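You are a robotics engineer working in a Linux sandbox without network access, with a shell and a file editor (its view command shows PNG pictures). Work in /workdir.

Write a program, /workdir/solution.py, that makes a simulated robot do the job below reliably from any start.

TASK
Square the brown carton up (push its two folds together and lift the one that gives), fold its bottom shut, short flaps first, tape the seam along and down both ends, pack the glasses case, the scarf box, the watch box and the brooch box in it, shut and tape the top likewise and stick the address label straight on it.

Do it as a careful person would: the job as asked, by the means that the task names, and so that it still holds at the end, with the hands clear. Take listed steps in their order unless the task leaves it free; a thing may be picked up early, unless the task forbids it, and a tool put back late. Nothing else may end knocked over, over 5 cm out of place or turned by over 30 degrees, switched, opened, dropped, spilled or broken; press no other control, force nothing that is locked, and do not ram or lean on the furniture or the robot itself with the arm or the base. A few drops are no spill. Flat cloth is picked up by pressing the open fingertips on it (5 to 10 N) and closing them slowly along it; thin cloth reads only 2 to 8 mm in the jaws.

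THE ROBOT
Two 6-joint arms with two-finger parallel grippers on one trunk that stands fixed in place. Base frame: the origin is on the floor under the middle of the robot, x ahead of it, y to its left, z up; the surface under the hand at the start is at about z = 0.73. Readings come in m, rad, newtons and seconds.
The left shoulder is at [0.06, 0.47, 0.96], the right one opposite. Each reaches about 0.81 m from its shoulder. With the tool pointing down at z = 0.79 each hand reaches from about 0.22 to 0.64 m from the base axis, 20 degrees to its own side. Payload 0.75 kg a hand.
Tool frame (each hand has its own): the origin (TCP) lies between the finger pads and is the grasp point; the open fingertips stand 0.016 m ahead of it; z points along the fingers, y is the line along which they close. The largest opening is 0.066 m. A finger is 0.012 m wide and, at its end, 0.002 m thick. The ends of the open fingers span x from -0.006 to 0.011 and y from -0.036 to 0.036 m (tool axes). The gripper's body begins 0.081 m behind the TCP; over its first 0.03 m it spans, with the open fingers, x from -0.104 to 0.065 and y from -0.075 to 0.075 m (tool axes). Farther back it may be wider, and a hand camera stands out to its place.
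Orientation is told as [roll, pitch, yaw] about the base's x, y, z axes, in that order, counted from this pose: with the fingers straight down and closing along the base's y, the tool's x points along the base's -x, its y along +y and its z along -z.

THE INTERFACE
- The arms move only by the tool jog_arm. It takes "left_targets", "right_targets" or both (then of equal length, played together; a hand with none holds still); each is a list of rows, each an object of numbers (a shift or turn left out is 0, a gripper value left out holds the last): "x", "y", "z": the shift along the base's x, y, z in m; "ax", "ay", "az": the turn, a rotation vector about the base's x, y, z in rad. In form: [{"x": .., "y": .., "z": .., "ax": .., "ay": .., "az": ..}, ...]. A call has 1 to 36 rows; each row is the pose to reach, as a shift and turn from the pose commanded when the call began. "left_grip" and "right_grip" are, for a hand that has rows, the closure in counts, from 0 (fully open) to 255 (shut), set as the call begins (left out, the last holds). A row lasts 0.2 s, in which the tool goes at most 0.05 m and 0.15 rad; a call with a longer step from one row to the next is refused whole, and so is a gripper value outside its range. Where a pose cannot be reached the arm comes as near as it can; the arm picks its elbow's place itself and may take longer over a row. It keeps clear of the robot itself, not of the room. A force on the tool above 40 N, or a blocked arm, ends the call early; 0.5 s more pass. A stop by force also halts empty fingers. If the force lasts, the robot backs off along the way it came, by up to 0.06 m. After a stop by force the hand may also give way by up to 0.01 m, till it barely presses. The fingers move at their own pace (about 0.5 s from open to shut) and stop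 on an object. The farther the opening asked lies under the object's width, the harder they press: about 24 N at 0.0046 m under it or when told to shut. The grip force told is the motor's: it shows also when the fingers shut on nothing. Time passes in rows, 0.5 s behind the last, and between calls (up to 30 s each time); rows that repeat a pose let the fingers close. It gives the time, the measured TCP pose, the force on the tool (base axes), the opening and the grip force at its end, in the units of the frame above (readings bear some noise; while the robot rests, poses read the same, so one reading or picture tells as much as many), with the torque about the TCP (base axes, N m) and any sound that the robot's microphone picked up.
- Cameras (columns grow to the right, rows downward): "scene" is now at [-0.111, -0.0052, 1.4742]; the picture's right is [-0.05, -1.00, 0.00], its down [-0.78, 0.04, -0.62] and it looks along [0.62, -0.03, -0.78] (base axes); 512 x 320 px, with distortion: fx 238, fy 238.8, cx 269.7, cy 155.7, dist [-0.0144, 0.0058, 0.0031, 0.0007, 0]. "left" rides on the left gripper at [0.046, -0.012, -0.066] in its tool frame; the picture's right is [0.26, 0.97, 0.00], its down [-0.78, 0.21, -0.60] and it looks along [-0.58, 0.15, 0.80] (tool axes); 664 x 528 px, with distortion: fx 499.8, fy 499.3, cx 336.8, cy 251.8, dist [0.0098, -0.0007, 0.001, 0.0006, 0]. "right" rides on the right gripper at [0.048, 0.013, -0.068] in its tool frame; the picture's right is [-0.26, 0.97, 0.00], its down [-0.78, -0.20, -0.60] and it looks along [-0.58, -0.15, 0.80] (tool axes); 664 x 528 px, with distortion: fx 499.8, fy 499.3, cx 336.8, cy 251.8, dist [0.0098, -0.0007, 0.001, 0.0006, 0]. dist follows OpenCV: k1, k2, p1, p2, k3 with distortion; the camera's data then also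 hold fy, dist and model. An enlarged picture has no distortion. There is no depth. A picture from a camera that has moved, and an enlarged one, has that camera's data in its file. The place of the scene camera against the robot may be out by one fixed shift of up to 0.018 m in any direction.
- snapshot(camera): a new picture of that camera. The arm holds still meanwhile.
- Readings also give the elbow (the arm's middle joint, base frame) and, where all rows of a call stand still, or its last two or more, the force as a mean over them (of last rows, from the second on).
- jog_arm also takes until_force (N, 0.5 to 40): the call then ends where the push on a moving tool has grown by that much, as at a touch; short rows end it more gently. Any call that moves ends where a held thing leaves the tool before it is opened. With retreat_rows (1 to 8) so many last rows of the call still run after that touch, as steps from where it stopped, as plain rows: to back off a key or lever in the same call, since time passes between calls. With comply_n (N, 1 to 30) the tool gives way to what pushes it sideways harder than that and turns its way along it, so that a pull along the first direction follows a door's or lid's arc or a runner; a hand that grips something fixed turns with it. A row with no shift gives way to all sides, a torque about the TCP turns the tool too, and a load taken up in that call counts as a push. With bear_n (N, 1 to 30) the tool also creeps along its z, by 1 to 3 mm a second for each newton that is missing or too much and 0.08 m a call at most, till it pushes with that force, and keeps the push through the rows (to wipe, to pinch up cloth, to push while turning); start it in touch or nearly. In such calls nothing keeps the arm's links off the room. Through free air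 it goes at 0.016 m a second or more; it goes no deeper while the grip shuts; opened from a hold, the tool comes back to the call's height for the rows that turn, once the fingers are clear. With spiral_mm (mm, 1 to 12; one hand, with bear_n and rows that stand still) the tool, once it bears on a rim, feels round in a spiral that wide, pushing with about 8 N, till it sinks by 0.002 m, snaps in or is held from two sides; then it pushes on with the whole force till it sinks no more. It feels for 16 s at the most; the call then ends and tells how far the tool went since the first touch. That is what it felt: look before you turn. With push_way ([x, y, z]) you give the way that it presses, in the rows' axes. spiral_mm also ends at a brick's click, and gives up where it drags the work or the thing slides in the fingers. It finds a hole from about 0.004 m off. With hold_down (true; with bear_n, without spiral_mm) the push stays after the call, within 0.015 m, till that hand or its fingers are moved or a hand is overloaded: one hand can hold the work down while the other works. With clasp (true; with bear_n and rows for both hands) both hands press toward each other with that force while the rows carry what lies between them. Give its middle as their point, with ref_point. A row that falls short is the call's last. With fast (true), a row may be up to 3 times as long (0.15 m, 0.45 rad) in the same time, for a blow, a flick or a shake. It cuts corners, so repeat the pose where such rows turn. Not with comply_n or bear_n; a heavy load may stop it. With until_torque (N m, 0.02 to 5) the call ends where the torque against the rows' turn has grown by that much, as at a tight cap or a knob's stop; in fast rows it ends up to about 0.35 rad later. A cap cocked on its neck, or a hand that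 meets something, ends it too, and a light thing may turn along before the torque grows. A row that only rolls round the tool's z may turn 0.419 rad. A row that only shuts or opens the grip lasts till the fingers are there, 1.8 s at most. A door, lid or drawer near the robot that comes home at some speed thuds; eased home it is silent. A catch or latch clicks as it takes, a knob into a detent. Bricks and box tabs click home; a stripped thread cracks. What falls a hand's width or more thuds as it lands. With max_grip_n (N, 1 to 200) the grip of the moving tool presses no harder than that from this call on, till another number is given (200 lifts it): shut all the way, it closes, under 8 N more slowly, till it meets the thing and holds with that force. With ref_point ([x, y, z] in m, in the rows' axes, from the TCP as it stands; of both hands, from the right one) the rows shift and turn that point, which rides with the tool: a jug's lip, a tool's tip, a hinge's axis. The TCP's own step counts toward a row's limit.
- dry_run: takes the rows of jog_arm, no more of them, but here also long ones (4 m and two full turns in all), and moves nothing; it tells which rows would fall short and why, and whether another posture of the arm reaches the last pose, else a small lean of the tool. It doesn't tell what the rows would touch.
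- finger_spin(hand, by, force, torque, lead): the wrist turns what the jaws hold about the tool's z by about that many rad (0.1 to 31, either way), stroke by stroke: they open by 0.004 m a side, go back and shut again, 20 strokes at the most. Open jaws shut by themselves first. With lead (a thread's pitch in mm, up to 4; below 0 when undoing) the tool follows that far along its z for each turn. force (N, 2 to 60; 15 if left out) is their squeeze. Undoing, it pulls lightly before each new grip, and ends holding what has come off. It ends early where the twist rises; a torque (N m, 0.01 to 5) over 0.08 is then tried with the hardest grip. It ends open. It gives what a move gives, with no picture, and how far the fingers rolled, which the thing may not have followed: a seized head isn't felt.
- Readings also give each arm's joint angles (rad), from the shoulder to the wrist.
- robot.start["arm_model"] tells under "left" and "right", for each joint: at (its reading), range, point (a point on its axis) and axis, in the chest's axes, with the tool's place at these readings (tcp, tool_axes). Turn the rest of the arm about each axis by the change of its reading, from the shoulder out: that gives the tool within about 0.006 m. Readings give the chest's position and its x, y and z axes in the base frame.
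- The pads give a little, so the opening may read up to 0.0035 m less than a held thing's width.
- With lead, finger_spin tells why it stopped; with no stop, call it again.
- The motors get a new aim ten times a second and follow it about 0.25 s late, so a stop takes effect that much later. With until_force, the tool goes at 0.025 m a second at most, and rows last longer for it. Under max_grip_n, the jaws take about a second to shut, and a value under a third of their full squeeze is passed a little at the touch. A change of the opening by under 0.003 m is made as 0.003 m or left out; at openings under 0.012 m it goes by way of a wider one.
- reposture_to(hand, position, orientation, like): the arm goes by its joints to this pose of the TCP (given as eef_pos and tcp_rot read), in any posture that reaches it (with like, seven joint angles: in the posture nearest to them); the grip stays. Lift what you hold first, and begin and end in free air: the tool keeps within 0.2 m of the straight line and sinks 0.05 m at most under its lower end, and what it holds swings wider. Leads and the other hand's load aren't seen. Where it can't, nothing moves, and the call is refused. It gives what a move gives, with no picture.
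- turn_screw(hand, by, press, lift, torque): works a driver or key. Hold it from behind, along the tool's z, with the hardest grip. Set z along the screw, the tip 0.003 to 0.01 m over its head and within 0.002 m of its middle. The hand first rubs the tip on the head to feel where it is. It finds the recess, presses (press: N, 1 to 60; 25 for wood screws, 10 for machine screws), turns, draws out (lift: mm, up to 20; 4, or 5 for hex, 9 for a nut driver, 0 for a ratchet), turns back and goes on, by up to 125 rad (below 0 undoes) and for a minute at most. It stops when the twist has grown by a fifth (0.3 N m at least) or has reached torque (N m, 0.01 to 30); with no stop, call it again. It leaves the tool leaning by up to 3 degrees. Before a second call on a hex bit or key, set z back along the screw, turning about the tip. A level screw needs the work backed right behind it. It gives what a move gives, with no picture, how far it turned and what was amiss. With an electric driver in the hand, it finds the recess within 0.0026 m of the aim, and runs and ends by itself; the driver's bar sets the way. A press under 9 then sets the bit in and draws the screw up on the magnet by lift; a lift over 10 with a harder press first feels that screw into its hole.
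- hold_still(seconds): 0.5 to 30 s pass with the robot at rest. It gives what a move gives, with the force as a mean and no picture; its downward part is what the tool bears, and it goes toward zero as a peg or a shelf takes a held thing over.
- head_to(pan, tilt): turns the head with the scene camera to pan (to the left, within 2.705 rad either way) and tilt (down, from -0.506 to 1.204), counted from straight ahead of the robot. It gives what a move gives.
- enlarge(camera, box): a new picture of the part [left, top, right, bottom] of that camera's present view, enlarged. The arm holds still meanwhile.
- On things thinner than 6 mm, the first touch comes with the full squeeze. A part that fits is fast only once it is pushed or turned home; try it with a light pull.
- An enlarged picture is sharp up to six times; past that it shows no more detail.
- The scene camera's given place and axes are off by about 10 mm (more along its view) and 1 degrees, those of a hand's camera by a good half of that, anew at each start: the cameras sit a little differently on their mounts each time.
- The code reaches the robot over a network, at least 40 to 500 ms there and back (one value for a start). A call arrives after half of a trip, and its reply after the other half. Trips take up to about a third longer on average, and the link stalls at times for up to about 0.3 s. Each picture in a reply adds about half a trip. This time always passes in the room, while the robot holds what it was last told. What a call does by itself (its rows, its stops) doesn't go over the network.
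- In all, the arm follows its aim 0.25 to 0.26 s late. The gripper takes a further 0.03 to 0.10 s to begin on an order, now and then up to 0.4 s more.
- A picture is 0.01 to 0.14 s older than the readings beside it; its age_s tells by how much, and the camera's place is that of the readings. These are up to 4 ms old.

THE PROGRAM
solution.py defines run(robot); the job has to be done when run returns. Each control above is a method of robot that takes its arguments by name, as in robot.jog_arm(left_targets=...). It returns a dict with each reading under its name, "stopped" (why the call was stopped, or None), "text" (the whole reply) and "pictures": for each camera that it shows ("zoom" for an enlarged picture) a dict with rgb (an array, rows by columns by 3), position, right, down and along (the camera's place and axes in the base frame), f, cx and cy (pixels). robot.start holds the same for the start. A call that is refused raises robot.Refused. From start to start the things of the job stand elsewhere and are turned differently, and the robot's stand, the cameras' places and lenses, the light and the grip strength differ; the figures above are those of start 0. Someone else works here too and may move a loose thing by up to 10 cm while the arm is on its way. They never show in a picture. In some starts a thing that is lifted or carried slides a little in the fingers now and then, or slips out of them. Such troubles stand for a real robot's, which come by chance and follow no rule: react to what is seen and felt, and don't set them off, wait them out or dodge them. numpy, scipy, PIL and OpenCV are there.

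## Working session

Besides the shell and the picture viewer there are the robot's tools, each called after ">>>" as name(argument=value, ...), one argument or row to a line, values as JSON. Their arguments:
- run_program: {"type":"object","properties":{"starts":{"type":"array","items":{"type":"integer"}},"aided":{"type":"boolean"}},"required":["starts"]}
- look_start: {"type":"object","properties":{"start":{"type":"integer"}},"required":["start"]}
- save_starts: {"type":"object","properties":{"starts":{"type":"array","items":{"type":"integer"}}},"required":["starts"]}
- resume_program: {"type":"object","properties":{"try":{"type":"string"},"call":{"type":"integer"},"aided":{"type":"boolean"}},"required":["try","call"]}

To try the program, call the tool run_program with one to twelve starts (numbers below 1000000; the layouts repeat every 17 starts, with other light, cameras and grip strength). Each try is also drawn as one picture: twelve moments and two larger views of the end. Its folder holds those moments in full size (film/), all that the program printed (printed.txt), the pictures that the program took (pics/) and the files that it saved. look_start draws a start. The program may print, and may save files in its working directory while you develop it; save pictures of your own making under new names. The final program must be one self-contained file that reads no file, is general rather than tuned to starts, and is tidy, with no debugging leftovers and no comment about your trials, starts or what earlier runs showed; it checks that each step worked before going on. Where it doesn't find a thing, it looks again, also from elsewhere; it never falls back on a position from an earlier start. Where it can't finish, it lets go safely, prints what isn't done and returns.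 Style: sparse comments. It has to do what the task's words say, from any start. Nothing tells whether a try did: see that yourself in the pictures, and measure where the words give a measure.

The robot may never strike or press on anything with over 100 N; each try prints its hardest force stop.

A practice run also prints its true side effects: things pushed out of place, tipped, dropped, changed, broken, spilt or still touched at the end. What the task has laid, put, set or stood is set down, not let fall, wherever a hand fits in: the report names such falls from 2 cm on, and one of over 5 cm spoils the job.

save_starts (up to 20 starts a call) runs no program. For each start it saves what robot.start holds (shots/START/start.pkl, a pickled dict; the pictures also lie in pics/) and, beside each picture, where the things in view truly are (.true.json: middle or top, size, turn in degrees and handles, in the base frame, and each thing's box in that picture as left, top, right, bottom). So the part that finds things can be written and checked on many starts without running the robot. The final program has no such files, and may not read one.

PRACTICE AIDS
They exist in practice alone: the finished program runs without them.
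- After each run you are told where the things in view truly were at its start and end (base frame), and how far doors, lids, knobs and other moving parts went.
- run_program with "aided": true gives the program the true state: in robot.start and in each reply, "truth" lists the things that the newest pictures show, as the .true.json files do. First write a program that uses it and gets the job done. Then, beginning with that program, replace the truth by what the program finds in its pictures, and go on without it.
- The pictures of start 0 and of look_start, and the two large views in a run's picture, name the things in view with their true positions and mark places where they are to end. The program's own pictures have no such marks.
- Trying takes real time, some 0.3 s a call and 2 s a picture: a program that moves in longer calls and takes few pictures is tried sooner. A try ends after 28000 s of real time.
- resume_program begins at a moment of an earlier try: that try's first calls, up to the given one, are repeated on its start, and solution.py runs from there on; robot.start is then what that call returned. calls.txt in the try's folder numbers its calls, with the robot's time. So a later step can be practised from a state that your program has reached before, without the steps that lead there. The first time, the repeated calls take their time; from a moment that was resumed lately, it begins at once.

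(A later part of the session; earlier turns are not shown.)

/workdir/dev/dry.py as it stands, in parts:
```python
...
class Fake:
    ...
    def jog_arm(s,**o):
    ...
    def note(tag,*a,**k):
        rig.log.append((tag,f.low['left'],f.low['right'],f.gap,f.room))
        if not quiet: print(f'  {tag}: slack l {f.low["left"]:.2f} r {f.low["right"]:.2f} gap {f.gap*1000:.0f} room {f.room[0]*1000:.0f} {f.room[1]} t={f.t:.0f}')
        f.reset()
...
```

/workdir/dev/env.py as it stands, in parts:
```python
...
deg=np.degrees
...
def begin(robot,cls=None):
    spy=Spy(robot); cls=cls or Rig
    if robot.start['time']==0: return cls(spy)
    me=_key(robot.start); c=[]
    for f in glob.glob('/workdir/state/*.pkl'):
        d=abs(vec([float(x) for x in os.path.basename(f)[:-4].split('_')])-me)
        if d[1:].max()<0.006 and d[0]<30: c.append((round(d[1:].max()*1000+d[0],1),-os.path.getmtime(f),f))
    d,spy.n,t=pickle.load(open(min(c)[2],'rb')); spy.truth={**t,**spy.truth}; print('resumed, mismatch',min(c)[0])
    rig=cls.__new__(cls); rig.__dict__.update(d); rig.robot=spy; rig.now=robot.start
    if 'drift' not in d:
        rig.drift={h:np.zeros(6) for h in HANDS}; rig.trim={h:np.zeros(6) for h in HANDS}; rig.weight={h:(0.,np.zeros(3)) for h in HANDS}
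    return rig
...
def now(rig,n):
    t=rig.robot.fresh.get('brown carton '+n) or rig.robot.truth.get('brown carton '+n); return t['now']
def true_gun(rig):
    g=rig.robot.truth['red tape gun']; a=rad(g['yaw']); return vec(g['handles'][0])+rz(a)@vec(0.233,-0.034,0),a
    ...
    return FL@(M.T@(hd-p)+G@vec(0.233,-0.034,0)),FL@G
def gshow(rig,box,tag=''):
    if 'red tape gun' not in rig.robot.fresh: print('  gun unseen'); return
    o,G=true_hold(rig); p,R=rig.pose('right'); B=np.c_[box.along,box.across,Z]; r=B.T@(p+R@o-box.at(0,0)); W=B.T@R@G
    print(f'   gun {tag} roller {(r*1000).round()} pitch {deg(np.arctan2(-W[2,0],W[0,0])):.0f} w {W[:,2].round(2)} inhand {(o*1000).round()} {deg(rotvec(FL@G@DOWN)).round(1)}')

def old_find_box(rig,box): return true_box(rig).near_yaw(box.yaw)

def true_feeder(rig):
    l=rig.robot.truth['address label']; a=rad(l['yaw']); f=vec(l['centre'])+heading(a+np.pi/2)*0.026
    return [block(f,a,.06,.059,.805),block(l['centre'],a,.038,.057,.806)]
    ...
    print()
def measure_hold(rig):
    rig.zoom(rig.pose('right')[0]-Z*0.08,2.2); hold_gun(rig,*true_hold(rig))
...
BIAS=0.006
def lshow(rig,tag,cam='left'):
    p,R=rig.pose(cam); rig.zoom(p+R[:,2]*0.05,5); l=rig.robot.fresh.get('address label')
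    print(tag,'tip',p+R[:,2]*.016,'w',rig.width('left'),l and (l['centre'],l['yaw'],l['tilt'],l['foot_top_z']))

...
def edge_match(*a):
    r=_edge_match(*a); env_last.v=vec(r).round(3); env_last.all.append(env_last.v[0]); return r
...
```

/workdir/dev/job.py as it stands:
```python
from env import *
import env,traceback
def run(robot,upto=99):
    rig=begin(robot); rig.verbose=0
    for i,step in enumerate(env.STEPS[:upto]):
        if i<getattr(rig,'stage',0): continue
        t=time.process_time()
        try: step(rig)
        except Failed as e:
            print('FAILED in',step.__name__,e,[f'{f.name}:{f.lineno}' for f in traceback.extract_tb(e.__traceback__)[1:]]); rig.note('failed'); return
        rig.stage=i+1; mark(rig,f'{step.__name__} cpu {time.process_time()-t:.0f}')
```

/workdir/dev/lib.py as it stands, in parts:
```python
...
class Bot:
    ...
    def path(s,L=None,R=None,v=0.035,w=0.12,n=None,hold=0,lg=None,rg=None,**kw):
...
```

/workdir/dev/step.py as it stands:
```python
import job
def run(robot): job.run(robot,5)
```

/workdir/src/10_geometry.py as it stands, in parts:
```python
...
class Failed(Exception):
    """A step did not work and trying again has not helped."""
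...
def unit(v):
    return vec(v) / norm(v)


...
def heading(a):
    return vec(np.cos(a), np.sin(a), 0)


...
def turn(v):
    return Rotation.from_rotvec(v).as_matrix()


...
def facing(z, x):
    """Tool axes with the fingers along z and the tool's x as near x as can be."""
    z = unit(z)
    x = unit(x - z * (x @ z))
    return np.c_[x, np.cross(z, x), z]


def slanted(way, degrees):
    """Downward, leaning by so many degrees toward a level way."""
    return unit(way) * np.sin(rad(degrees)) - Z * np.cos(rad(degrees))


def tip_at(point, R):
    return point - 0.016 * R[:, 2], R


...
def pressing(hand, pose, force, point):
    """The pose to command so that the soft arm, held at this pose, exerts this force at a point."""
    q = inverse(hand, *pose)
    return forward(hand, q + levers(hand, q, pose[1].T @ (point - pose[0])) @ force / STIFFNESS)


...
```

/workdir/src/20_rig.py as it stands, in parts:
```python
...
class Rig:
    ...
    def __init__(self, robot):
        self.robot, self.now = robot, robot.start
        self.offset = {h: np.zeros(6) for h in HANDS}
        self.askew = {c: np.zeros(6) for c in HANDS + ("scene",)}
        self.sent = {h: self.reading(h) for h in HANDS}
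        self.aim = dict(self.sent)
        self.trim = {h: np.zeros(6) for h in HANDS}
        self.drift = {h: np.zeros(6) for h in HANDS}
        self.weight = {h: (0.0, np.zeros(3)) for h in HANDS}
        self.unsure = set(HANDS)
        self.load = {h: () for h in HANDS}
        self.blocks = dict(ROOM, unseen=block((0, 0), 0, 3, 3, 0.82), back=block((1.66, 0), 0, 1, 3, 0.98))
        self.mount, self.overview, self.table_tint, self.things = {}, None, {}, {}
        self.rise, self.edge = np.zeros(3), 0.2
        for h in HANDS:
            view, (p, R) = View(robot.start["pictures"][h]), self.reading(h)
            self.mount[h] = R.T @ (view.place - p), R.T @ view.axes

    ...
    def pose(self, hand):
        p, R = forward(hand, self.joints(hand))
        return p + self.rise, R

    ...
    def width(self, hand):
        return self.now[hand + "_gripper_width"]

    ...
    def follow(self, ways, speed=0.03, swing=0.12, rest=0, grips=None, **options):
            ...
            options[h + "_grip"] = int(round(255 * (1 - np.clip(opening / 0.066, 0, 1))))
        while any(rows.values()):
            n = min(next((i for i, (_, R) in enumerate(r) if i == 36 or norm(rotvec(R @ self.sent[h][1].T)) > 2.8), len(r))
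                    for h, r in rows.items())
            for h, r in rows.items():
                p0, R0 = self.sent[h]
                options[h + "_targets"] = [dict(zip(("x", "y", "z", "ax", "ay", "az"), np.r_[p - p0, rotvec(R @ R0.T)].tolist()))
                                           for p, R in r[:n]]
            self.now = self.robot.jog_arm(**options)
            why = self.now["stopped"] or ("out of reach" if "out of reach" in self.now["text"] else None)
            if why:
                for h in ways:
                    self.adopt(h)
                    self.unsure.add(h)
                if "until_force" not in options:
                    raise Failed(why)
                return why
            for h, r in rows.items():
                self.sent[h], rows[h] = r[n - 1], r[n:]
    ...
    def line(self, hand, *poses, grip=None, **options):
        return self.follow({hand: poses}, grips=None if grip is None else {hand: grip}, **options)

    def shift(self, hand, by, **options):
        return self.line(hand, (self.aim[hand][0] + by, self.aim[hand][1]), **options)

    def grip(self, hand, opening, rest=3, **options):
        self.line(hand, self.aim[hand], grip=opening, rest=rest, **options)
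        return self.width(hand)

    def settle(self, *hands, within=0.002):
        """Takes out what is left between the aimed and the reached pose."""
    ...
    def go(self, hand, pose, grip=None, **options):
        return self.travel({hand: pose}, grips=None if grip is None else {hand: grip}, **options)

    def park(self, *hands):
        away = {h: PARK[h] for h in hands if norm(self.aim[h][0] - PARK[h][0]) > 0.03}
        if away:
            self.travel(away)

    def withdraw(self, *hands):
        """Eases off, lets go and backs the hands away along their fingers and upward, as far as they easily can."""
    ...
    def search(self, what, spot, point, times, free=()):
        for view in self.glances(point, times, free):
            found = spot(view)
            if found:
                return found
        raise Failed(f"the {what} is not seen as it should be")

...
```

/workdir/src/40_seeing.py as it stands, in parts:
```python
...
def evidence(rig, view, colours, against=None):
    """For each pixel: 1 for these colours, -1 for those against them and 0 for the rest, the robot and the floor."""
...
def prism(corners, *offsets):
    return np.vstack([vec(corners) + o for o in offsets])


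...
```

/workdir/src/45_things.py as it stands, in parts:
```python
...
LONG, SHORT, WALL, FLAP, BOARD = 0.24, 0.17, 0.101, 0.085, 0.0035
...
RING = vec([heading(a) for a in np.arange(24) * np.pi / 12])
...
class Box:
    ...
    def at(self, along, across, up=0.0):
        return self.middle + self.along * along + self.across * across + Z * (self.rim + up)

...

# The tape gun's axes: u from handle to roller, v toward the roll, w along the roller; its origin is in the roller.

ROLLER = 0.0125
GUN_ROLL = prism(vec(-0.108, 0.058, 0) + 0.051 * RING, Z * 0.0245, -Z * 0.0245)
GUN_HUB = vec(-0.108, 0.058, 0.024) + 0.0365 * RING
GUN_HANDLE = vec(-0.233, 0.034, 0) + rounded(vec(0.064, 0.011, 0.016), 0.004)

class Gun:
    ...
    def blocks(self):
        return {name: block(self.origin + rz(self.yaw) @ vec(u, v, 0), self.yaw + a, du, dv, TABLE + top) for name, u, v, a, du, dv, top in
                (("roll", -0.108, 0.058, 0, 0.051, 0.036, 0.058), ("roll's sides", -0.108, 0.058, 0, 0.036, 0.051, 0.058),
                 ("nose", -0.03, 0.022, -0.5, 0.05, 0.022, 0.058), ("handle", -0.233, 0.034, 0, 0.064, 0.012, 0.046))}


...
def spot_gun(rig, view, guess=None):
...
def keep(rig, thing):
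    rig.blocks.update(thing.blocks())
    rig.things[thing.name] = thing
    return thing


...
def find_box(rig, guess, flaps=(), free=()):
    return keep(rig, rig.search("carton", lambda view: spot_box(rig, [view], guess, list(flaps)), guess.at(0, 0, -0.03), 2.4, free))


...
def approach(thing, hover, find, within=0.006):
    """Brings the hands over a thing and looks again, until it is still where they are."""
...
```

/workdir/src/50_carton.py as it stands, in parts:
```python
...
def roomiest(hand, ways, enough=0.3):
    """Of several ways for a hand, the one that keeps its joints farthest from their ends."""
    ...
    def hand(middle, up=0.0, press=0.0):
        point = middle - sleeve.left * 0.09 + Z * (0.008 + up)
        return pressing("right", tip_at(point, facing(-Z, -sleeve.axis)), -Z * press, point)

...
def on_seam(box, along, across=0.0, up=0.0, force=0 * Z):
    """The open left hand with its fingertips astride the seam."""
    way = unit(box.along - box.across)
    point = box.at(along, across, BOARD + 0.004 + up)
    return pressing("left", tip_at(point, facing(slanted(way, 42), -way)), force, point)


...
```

```bash
cd /workdir && python3 - <<'E'
p='src/45_things.py'; s=open(p).read()
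s=s.replace("GUN_ROLL = prism(vec(-0.108, 0.058, 0) + 0.051 * RING, Z * 0.0245, -Z * 0.0245)","GUN_ROLL = prism(vec(-0.106, 0.061, 0) + 0.052 * RING, Z * 0.0245, -Z * 0.0245)\nGUN_ROLLER = prism(ROLLER * RING[::2], Z * 0.024, -Z * 0.024)")
s=s.replace("GUN_HUB = vec(-0.108, 0.058, 0.024)","GUN_HUB = vec(-0.106, 0.061, 0.024)").replace("GUN_HANDLE = vec(-0.233, 0.034, 0)","GUN_HANDLE = vec(-0.231, 0.037, 0)")
s=s.replace('''(("roll", -0.108, 0.058, 0, 0.051, 0.036, 0.058), ("roll's sides", -0.108, 0.058, 0, 0.036, 0.051, 0.058),''','''(("roll", -0.106, 0.061, 0, 0.053, 0.036, 0.058), ("roll's sides", -0.106, 0.061, 0, 0.036, 0.053, 0.058),''').replace('("handle", -0.233, 0.034,','("handle", -0.231, 0.037,')
open(p,'w').write(s)
p='src/20_rig.py'; s=open(p).read()
s=s.replace('''            self.now = self.robot.jog_arm(**options)
''','''            self.now = self.robot.jog_arm(**options)
            self.rips += sum(line.count("rip") for line in self.now["text"].splitlines() if line.startswith("heard"))
''').replace("        self.rise, self.edge = np.zeros(3), 0.2\n","        self.rise, self.edge, self.rips, self.gun = np.zeros(3), 0.2, 0, None\n")
open(p,'w').write(s)
p='dev/env.py'; s=open(p).read()
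s=s.replace("    if 'drift' not in d:","    rig.rips=getattr(rig,'rips',0)\n    if 'drift' not in d:")
a=s.index('def true_gun'); b=s.index('def true_feeder')
s=s[:a]+'''def gshow(rig,box,tag=''):
    g=rig.robot.fresh.get('red tape gun')
    o,G=rig.gun; p,R=rig.pose('right'); B=np.c_[box.along,box.across,Z]; t=''
    if g:
        d=unit((R@G).T@(vec(g['centre'])-g['handles'][0])); t=f"true twist {deg(np.arctan2(d[1],d[0])-np.arctan2(0.017,0.0934)):.1f} droop {-deg(d[2]):.1f} tilt {g['tilt']}"
    print(f"   {tag} neutral roller {(B.T@(p+R@o-box.at(0,0))*1000).round()} w {rig.width('right')} {t}")
'''+s[b:]
a=s.index('def measure_hold'); b=s.index('def lshow'); s=s[:a]+s[b:]
open(p,'w').write(s)
E
cat > src/60_tape.py <<'E'


# Taping

GUN_GRIP = vec(-0.191, 0.037, -0.009)
GUN_DROOP = rad(45)
GUN_BALLS = vec((0, 0, 0, 0.03), (-0.05, 0.02, 0, 0.03), (-0.106, 0.061, 0, 0.06), (-0.2, 0.037, 0, 0.022), (-0.28, 0.037, 0, 0.022))
# The handle rocks in the jaws by so many degrees: nose up under the roller's load, nose down when it hangs.
LOADED, HANGING = 4.5, -3.5
END, TOP = LONG / 2 + BOARD + ROLLER, BOARD + ROLLER


def hold_gun(rig, origin, axes):
    rig.gun = origin, axes
    rig.load["right"] = [np.c_[origin + GUN_BALLS[:, :3] @ axes.T, GUN_BALLS[:, 3]]]
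    rig.weight["right"] = 3.0, origin + axes @ vec(-0.12, 0.05, 0)


def slipped(hold, droop=0.0, aside=0.0, rock=0.0, ahead=0.0):
    """The gun's origin and axes in the hand after it has turned about the grip and slid."""
    origin, axes = hold
    turned = axes @ turn(vec(0, droop, rock))
    return origin + axes @ (GUN_GRIP + vec(ahead, 0, aside)) - turned @ GUN_GRIP, turned


def roller_point(rig, rock):
    p, R = rig.pose("right")
    return p + R @ slipped(rig.gun, rock=rad(rock))[0]


def check_hold(rig, rock, afresh=False):
    """Looks how the gun sits in the hand."""
    def place(x, *parts):
        origin, axes = slipped(rig.gun, *x)
        return [p + (origin + part @ axes.T) @ R.T for part in parts]

    def spot(view):
        layers = [(view, evidence(rig, view, ["red", "tape"]), lambda x: place(x, GUN_ROLL, GUN_HANDLE, *[GUN_ROLLER] * afresh))]
        for reach in (1, 4):
            x = fit(layers, (0, 0, rad(rock), 0), vec(0.03, 0.002 if afresh else 0.0005, 0.04, 0.003) * reach, stay=6)
            match, seen = edge_match(view, layers[0][1], place(x, GUN_ROLL))
            print(f"   hold {np.degrees(x[0]):.1f} {x[1] * 1000:.1f} rock {np.degrees(x[2]):.1f} {x[3] * 1000:.1f} match {match:.2f} {seen:.2f}")
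            if match > 0.7 and seen > 0.2:
                return slipped(rig.gun, *x[:2])
        return None

    if rig.width("right") < 0.012:
        raise Failed("the tape gun has left the hand")
    p, R = rig.pose("right")
    hold_gun(rig, *rig.search("tape gun", spot, p + R @ (rig.gun[0] + rig.gun[1] @ vec(-0.1, 0.04, 0)), 3.6))


def gun_way(gun):
    """The hand on the gun's handle, from lying flat to raised about the nose, and lifted off."""
    point, nose = gun.origin + rz(gun.yaw) @ GUN_GRIP, gun.origin + rz(gun.yaw) @ vec(0.005, 0, -0.029)
    points = [nose + turn(heading(gun.yaw + np.pi / 2) * rad(a)) @ (point - nose) for a in (0, 7, 15, 25, 35, 45)]
    return roomiest("right", [[(p, rz(gun.yaw + rad(skew) + np.pi) @ DOWN) for p in points + [points[-1] + Z * 0.04]]
                              for skew in (0, -4, 4, -8, 8)], 0.12)


def fetch_gun(rig):
    """In a light grip the gun's nose stays down as the handle is raised, until the handle rests against the gripper's body."""
    def hover(gun):
        p, R = gun_way(gun)[0]
        rig.go("right", (p + Z * 0.09, R), grip=0.055)

    def find(gun):
        return keep(rig, rig.search("tape gun", lambda view: spot_gun(rig, view, gun) or spot_gun(rig, view), gun.middle, 3.2, ["right"]))

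    for _ in range(3):
        way = gun_way(approach(rig.things["tape gun"], hover, find))
        p, R = way[0]
        rig.line("right", (p + Z * 0.035, R), speed=0.02)
        rig.settle("right")
        rig.line("right", way[0], speed=0.01)
        if abs(rig.grip("right", 0, rest=6, max_grip_n=12) - 0.021) < 0.006:
            rig.weight["right"] = 1.5, np.zeros(3)
            rig.line("right", *way[1:-1], (way[-2][0] + Z * 0.008, R), speed=0.012)
            if rig.grip("right", 0, rest=6, max_grip_n=200) > 0.012:
                axes = (ry(-GUN_DROOP) @ DOWN @ rz(np.pi)).T
                hold_gun(rig, axes @ -GUN_GRIP, axes)
                rig.line("right", way[-1], speed=0.02)
                return
        rig.withdraw("right")
    raise Failed("the tape gun cannot be taken")


def put_gun_back(rig, gun):
    """Sets the sunken nose down first and lays the handle down round it."""
    way = gun_way(gun)[::-1]
    rig.go("right", way[0], pace=0.6)
    rig.line("right", way[1], speed=0.01)
    rig.weight["right"] = 0.0, np.zeros(3)
    rig.line("right", *way[2:], speed=0.01, rest=1, max_grip_n=12)
    rig.grip("right", 0.05, max_grip_n=200)
    rig.load["right"], rig.gun = (), None
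    rig.shift("right", Z * 0.08, speed=0.02)


def rolling(rig, box, along, up, pitch, rock, ahead=0.0, press=0.0):
    """The roller on the seam's line with its axis across, and the gun's nose down by pitch."""
    u = box.along * np.cos(rad(pitch)) - Z * np.sin(rad(pitch))
    origin, axes = slipped(rig.gun, rock=rad(rock))
    point, R = box.at(along, 0, up), np.c_[u, np.cross(-box.across, u), -box.across] @ axes.T
    return pressing("right", (point - R @ origin, R), box.along * ahead - Z * press, point)


def beside_seam(box, along, up=0.0, force=0 * Z):
    """The open left hand with both fingertips on the left flap, out of the gun's way."""
    way = unit(box.along * 0.3 - box.across)
    point = box.at(along, 0.062, BOARD + 0.004 + up)
    return pressing("left", tip_at(point, facing(slanted(way, 45), way)), force, point)


def tape_seam(rig, box):
    """Rolls up the far end, along the seam and down the near end, and cuts. The left hand holds the flaps until the tape does."""
    def roll(*steps, speed=0.007, **options):
        rig.line("right", *[rolling(rig, box, *s) for s in steps], speed=speed, swing=0.06, **options)

    def look(rock, afresh=False):
        nonlocal box
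        box = find_box(rig, box)
        check_hold(rig, rock, afresh)
        gshow(rig, box)

    def on_top(along, press=5.0, above=0.0):
        return along, TOP + give + above, np.interp(along, (-0.1, 0.03), (35, 75)), LOADED, 0, press

    def bear(along):
        """Finds how high the roller seems to be when it bears on the top."""
        nonlocal give
        for _ in range(4):
            roll(on_top(along), rest=1)
            miss = roller_point(rig, LOADED)[2] - box.rim - TOP - give
            give = np.clip(give + miss, -0.015, 0.015)
            print(f"   give {give * 1000:.1f}")
            if abs(miss) < 0.0015:
                return

    give = 0.0
    rig.go("right", rolling(rig, box, END + 0.012, 0.06, 75, HANGING), pace=0.6)
    look(HANGING, True)
    roll((END + 0.014, 0.03, 75, HANGING), (END + 0.014, -0.034, 75, HANGING), speed=0.012)
    rig.settle("right")
    gshow(rig, box, "behind")
    roll((END, -0.034, 75, HANGING), (END, -0.034, 75, LOADED, -3), speed=0.005, rest=1)
    look(LOADED)
    roll((END, -0.005, 75, LOADED, -3), speed=0.005, rest=1)
    gshow(rig, box, "up")
    roll((END, 0.008, 75, LOADED, -1.5), (END - 0.004, TOP + 0.005, 75, LOADED), on_top(0.112, 0, 0.005), speed=0.005)
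    bear(0.112)
    stops = 0.112, 0.07, 0.03, -0.015, -0.06, -0.112
    for here, there in zip(stops, stops[1:]):
        look(LOADED)
        if abs((roller_point(rig, LOADED) - box.middle) @ box.across) > 0.003:
            roll(on_top(here, 0), on_top(here, 0, 0.003), rest=1)
            rig.settle("right")
        if here == 0.03:
            bear(here)
            rig.line("left", on_seam(box, HOLD), on_seam(box, HOLD - 0.01, 0.02, 0.03), on_seam(box, HOLD - 0.03, 0.1, 0.05), speed=0.02)
            rig.go("left", beside_seam(box, 0, 0.04))
            rig.settle("left")
            rig.line("left", beside_seam(box, 0), beside_seam(box, 0, force=-Z * 9), speed=0.01)
        roll(on_top(here), on_top((here + there) / 2), on_top(there))
        bear(there)
    roll((-0.118, TOP + 0.002, 32, HANGING), speed=0.005)
    look(HANGING)
    roll((-END - 0.01, TOP + 0.002, 30, HANGING), (-END - 0.01, -0.012, 30, HANGING), speed=0.007)
    rig.settle("right")
    gshow(rig, box, "before")
    roll((-END, -0.012, 30, HANGING - 1, 4), speed=0.005, rest=1)
    gshow(rig, box, "on")
    roll((-END, -0.038, 30, HANGING - 1, 4, 1), speed=0.005)
    look(HANGING)
    roll((-END, -0.038, 50, HANGING - 1, 4, 1), speed=0.005)
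    roll((-END - 0.04, -0.03, 50, HANGING), (-END - 0.05, 0.06, 50, HANGING), speed=0.015)
    rig.line("left", beside_seam(box, 0), beside_seam(box, 0, 0.05))
    return box
E
python3 - <<'E'
p='/workdir/src/90_job.py'; s=open(p).read()
s=s[:s.index('STEPS')]+'''def gun(rig):
    rig.home = rig.things["tape gun"]
    fetch_gun(rig)


def tape(rig):
    tape_seam(rig, rig.things["carton"])
    put_gun_back(rig, rig.home)
    rig.park(*HANDS)
    rig.note("taped", 3)


STEPS = [take_stock, square_up, stand, bottom_shorts, longs, gun, tape]
'''
open(p,'w').write(s)
E
sed -i 's/job.run(robot,5)/job.run(robot,7)/' dev/step.py; python3 -c "import sys; sys.path.insert(0,'dev'); import env"
```

```text
(no output)
```

>>> resume_program(
  try="075_start1",
  call=110,
  aided=true,
)

```text
start 1: the program ran to its end; ended at 445 s after 96 calls; force stops 0; side effects: none; picture: runs/077_start1/film.png
truly, at the start (base frame, m): brown carton middle [0.437, -0.145, 0.732], turned -90.0 degrees; glasses case middle [0.403, 0.105, 0.748], turned -89.0 degrees; brown carton inside top [0.392, -0.145, 0.818], turned -90.0 degrees; scarf box middle [0.487, 0.105, 0.745], turned -92.0 degrees; watch box middle [0.303, 0.233, 0.75], turned -132.0 degrees; brooch box middle [0.282, 0.145, 0.744], turned -100.0 degrees; address label middle [0.6, 0.115, 0.805], turned -90.0 degrees; brown carton back bottom flap middle [0.343, -0.315, 0.742], turned to 0.0 degrees (shut 90.0, open 0.0); brown carton back wall middle [0.437, -0.315, 0.742], turned to 178.0 degrees (shut 90.0, open 0.0); brown carton front bottom flap middle [0.343, -0.145, 0.732], turned to 0.0 degrees (shut 90.0, open 0.0); brown carton left bottom flap middle [0.347, -0.11, 0.739],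 turned to 0.0 degrees (shut 90.0, open 0.0); brown carton left wall middle [0.437, -0.11, 0.739], turned to 2.0 degrees (shut 90.0, open 0.0); brown carton back top flap middle [0.531, -0.315, 0.742], turned to 0.0 degrees (shut 90.0, open 0.0); brown carton front top flap middle [0.531, -0.145, 0.732], turned to 0.0 degrees (shut 90.0, open 0.0); brown carton left top flap middle [0.527, -0.11, 0.739], turned to 0.0 degrees (shut 90.0, open 0.0); red tape gun middle [0.451, -0.566, 0.759], turned 10.0 degrees
truly, at the end (base frame, m): brown carton middle [0.383, -0.255, 0.866], turned -23.0 degrees; glasses case middle [0.403, 0.105, 0.748], turned -89.0 degrees; brown carton inside top [0.416, -0.175, 0.911], turned -23.0 degrees; scarf box middle [0.487, 0.105, 0.745], turned -92.0 degrees; watch box middle [0.303, 0.233, 0.75], turned -132.0 degrees; brooch box middle [0.282, 0.145, 0.744], turned -100.0 degrees; address label middle [0.6, 0.115, 0.805], turned -90.0 degrees; battery pack middle [0.342, 0.49, 0.753], turned -86.0 degrees; purple turntable middle [0.332, 0.655, 0.739], turned -90.0 degrees; red tape gun middle [0.463, -0.56, 0.759], turned 10.0 degrees; side rail middle [0.517, 0.512, 0.747], turned -90.0 degrees; side rail middle [0.517, 0.462, 0.747], turned -90.0 degrees; light bar middle [0.517, 0.411, 0.752], turned 0.0 degrees; bar rest middle [0.517, 0.4, 0.736], turned -90.0 degrees; light bar middle [0.517, 0.359, 0.752], turned 0.0 degrees; orange t-shirt middle [0.54, -0.809, 0.76], its own corners (two of the hem, then the upper outer ends) [[0.554, -0.843, 0.737], [0.557, -0.816, 0.731], [0.625, -0.751, 0.731], [0.439, -0.837, 0.731]], the middle of its top edge [0.522, -0.765, 0.732], 21% lying open
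truly, parts that move: brown carton back bottom flap turns from 90 (shut) to 0 (open) degrees: 0 at the start, -1.3 to 90.3 on the way, 90.3 at the end; brown carton back wall turns from 90 (shut) to 0 (open) degrees: 178 at the start, 87.9 to 178 on the way, 87.9 at the end; brown carton front bottom flap turns from 90 (shut) to 0 (open) degrees: 0 at the start, -0.9 to 90.3 on the way, 90.2 at the end; brown carton left bottom flap turns from 90 (shut) to 0 (open) degrees: 0 at the start, 0 to 90.1 on the way, 90.1 at the end; brown carton left wall turns from 90 (shut) to 0 (open) degrees: 2 at the start, 2 to 92.1 on the way, 92.1 at the end; brown carton back top flap turns from 90 (shut) to 0 (open) degrees: 0 at the start, -2.5 to 2.1 on the way, 2.1 at the end; brown carton front top flap turns from 90 (shut) to 0 (open) degrees: 0 at the start, 0 to 5 on the way, 4.9 at the end; brown carton left top flap turns from 90 (shut) to 0 (open) degrees: 0 at the start, 0 to 0 on the way, 0 at the end
 0.581]
MARK longs cpu 1 call 126 t=273.3
MARK gun cpu 0 call 135 t=293.7
   fit [ 0.412 -0.176] -22 [90. 90. 90. 90.] [0.963 0.614]
   hold -2.7 16.3 rock 3.8 10.5 match 0.93 0.52
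    neutral roller [160. -20.  68.] w 0.0192 true twist 0.5 droop 0.5 tilt 86
   behind neutral roller [162.   2. -33.] w 0.0192 true twist 0.8 droop -1.2 tilt 86
   [144]>> heard: rip
   fit [ 0.412 -0.176] -22 [90. 90. 90. 90.] [0.963 0.607]
   hold -1.0 -1.1 rock -8.6 15.3 match 0.90 0.61
    neutral roller [117.   1. -30.] w 0.0194 true twist 2.9 droop 1.8 tilt 88
   up neutral roller [117.   3.  -4.] w 0.0194 true twist 3.2 droop 1.0 tilt 88
   [149]>> heard: rip
   give 0.7
   fit [ 0.412 -0.176] -22 [90. 90. 90. 90.] [0.96  0.595]
   hold 0.4 -0.3 rock 2.3 5.3 match 0.92 0.56
    neutral roller [101.   2.  16.] w 0.0193 true twist 3.0 droop 0.3 tilt 87
   [152]>> heard: rip
   give 2.1
   fit [ 0.412 -0.177] -23 [90. 90. 90. 90.] [0.961 0.593]
   hold -0.9 -0.3 rock -11.5 18.3 match 0.89 0.60
    neutral roller [60. -6. 18.] w 0.0193 true twist 2.7 droop 1.5 tilt 87
   [158]>> heard: rip
   give 1.4
   fit [ 0.412 -0.176] -23 [90. 90. 90. 90.] [0.961 0.599]
   hold 0.1 -1.1 rock -19.4 19.6 match 0.81 0.63
    neutral roller [22. -5. 17.] w 0.0193 true twist 2.6 droop 2.0 tilt 88
   give 1.5
   [170]>> heard: rip, rip
   give 2.4
   fit [ 0.414 -0.174] -23 [90. 90. 90. 90.] [0.936 0.645]
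   hold -1.5 1.3 rock -21.9 19.3 match 0.86 0.49
    neutral roller [-28. -12.  14.] w 0.0192 true twist 2.7 droop 3.1 tilt 87
   [176]>> heard: rip, rip
   give 2.0
   fit [ 0.414 -0.173] -22 [90. 90. 90. 90.] [0.937 0.423]
   hold 3.0 -0.3 rock 3.1 -1.5 match 0.94 0.20
    neutral roller [-68.   6.  10.] w 0.0193 true twist 3.5 droop -0.1 tilt 84
   [182]>> heard: rip, rip
   give -1.6
   give -2.6
   fit [ 0.407 -0.171] -23 [90. 90. 90. 90.] [0.927 0.548]
   hold -3.4 -1.2 rock 6.9 -7.8 match 0.73 0.59
    neutral roller [-104.  -11.   29.] w 0.0191 true twist 1.7 droop 3.3 tilt 83
   before neutral roller [-138.    1.   -2.] w 0.019 true twist -0.6 droop 1.1 tilt 83
   [190]>> heard: rip
   on neutral roller [-127.    2.   12.] w 0.019 true twist -3.3 droop 0.3 tilt 83
   fit [ 0.408 -0.171] -23 [90. 90. 90. 90.] [0.93  0.609]
   hold 2.4 -1.4 rock -3.4 17.2 match 0.76 0.89
    neutral roller [-134.   19.    1.] w 0.0188 true twist 1.8 droop -3.2 tilt 86
   [197]>> heard: snap
taped: c=[0. 0. 0.] long=[1. 0. 0.] up=[0. 0. 1.] wall ? B ? ? ? ? T ? ? ? ?
MARK tape cpu 6 call 206 t=444.5
```

```bash
cd /workdir && wc -l src/*.py dev/*.py
```

```text
   215 src/10_geometry.py
   322 src/20_rig.py
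   133 src/30_calibration.py
   122 src/40_seeing.py
   304 src/45_things.py
   395 src/50_carton.py
   178 src/60_tape.py
   159 src/70_pack.py
    65 src/80_label.py
    45 src/90_job.py
    22 dev/cal.py
    50 dev/dry.py
   109 dev/env.py
    25 dev/fit1.py
    14 dev/fit2.py
    14 dev/fitk.py
    17 dev/fric.py
    11 dev/job.py
    18 dev/kin.py
   208 dev/lib.py
    15 dev/mont.py
    50 dev/optcal.py
    11 dev/orth.py
    16 dev/overview.py
    36 dev/sq.py
     2 dev/step.py
    20 dev/t1.py
     8 dev/t10.py
     5 dev/t11.py
    12 dev/t12.py
    19 dev/t13.py
    23 dev/t2.py
    13 dev/t3.py
    19 dev/t4.py
    12 dev/t5.py
    23 dev/t6.py
    18 dev/t7.py
    14 dev/t8.py
    49 dev/t9.py
    14 dev/tcal.py
    24 dev/vis.py
  2829 total
```

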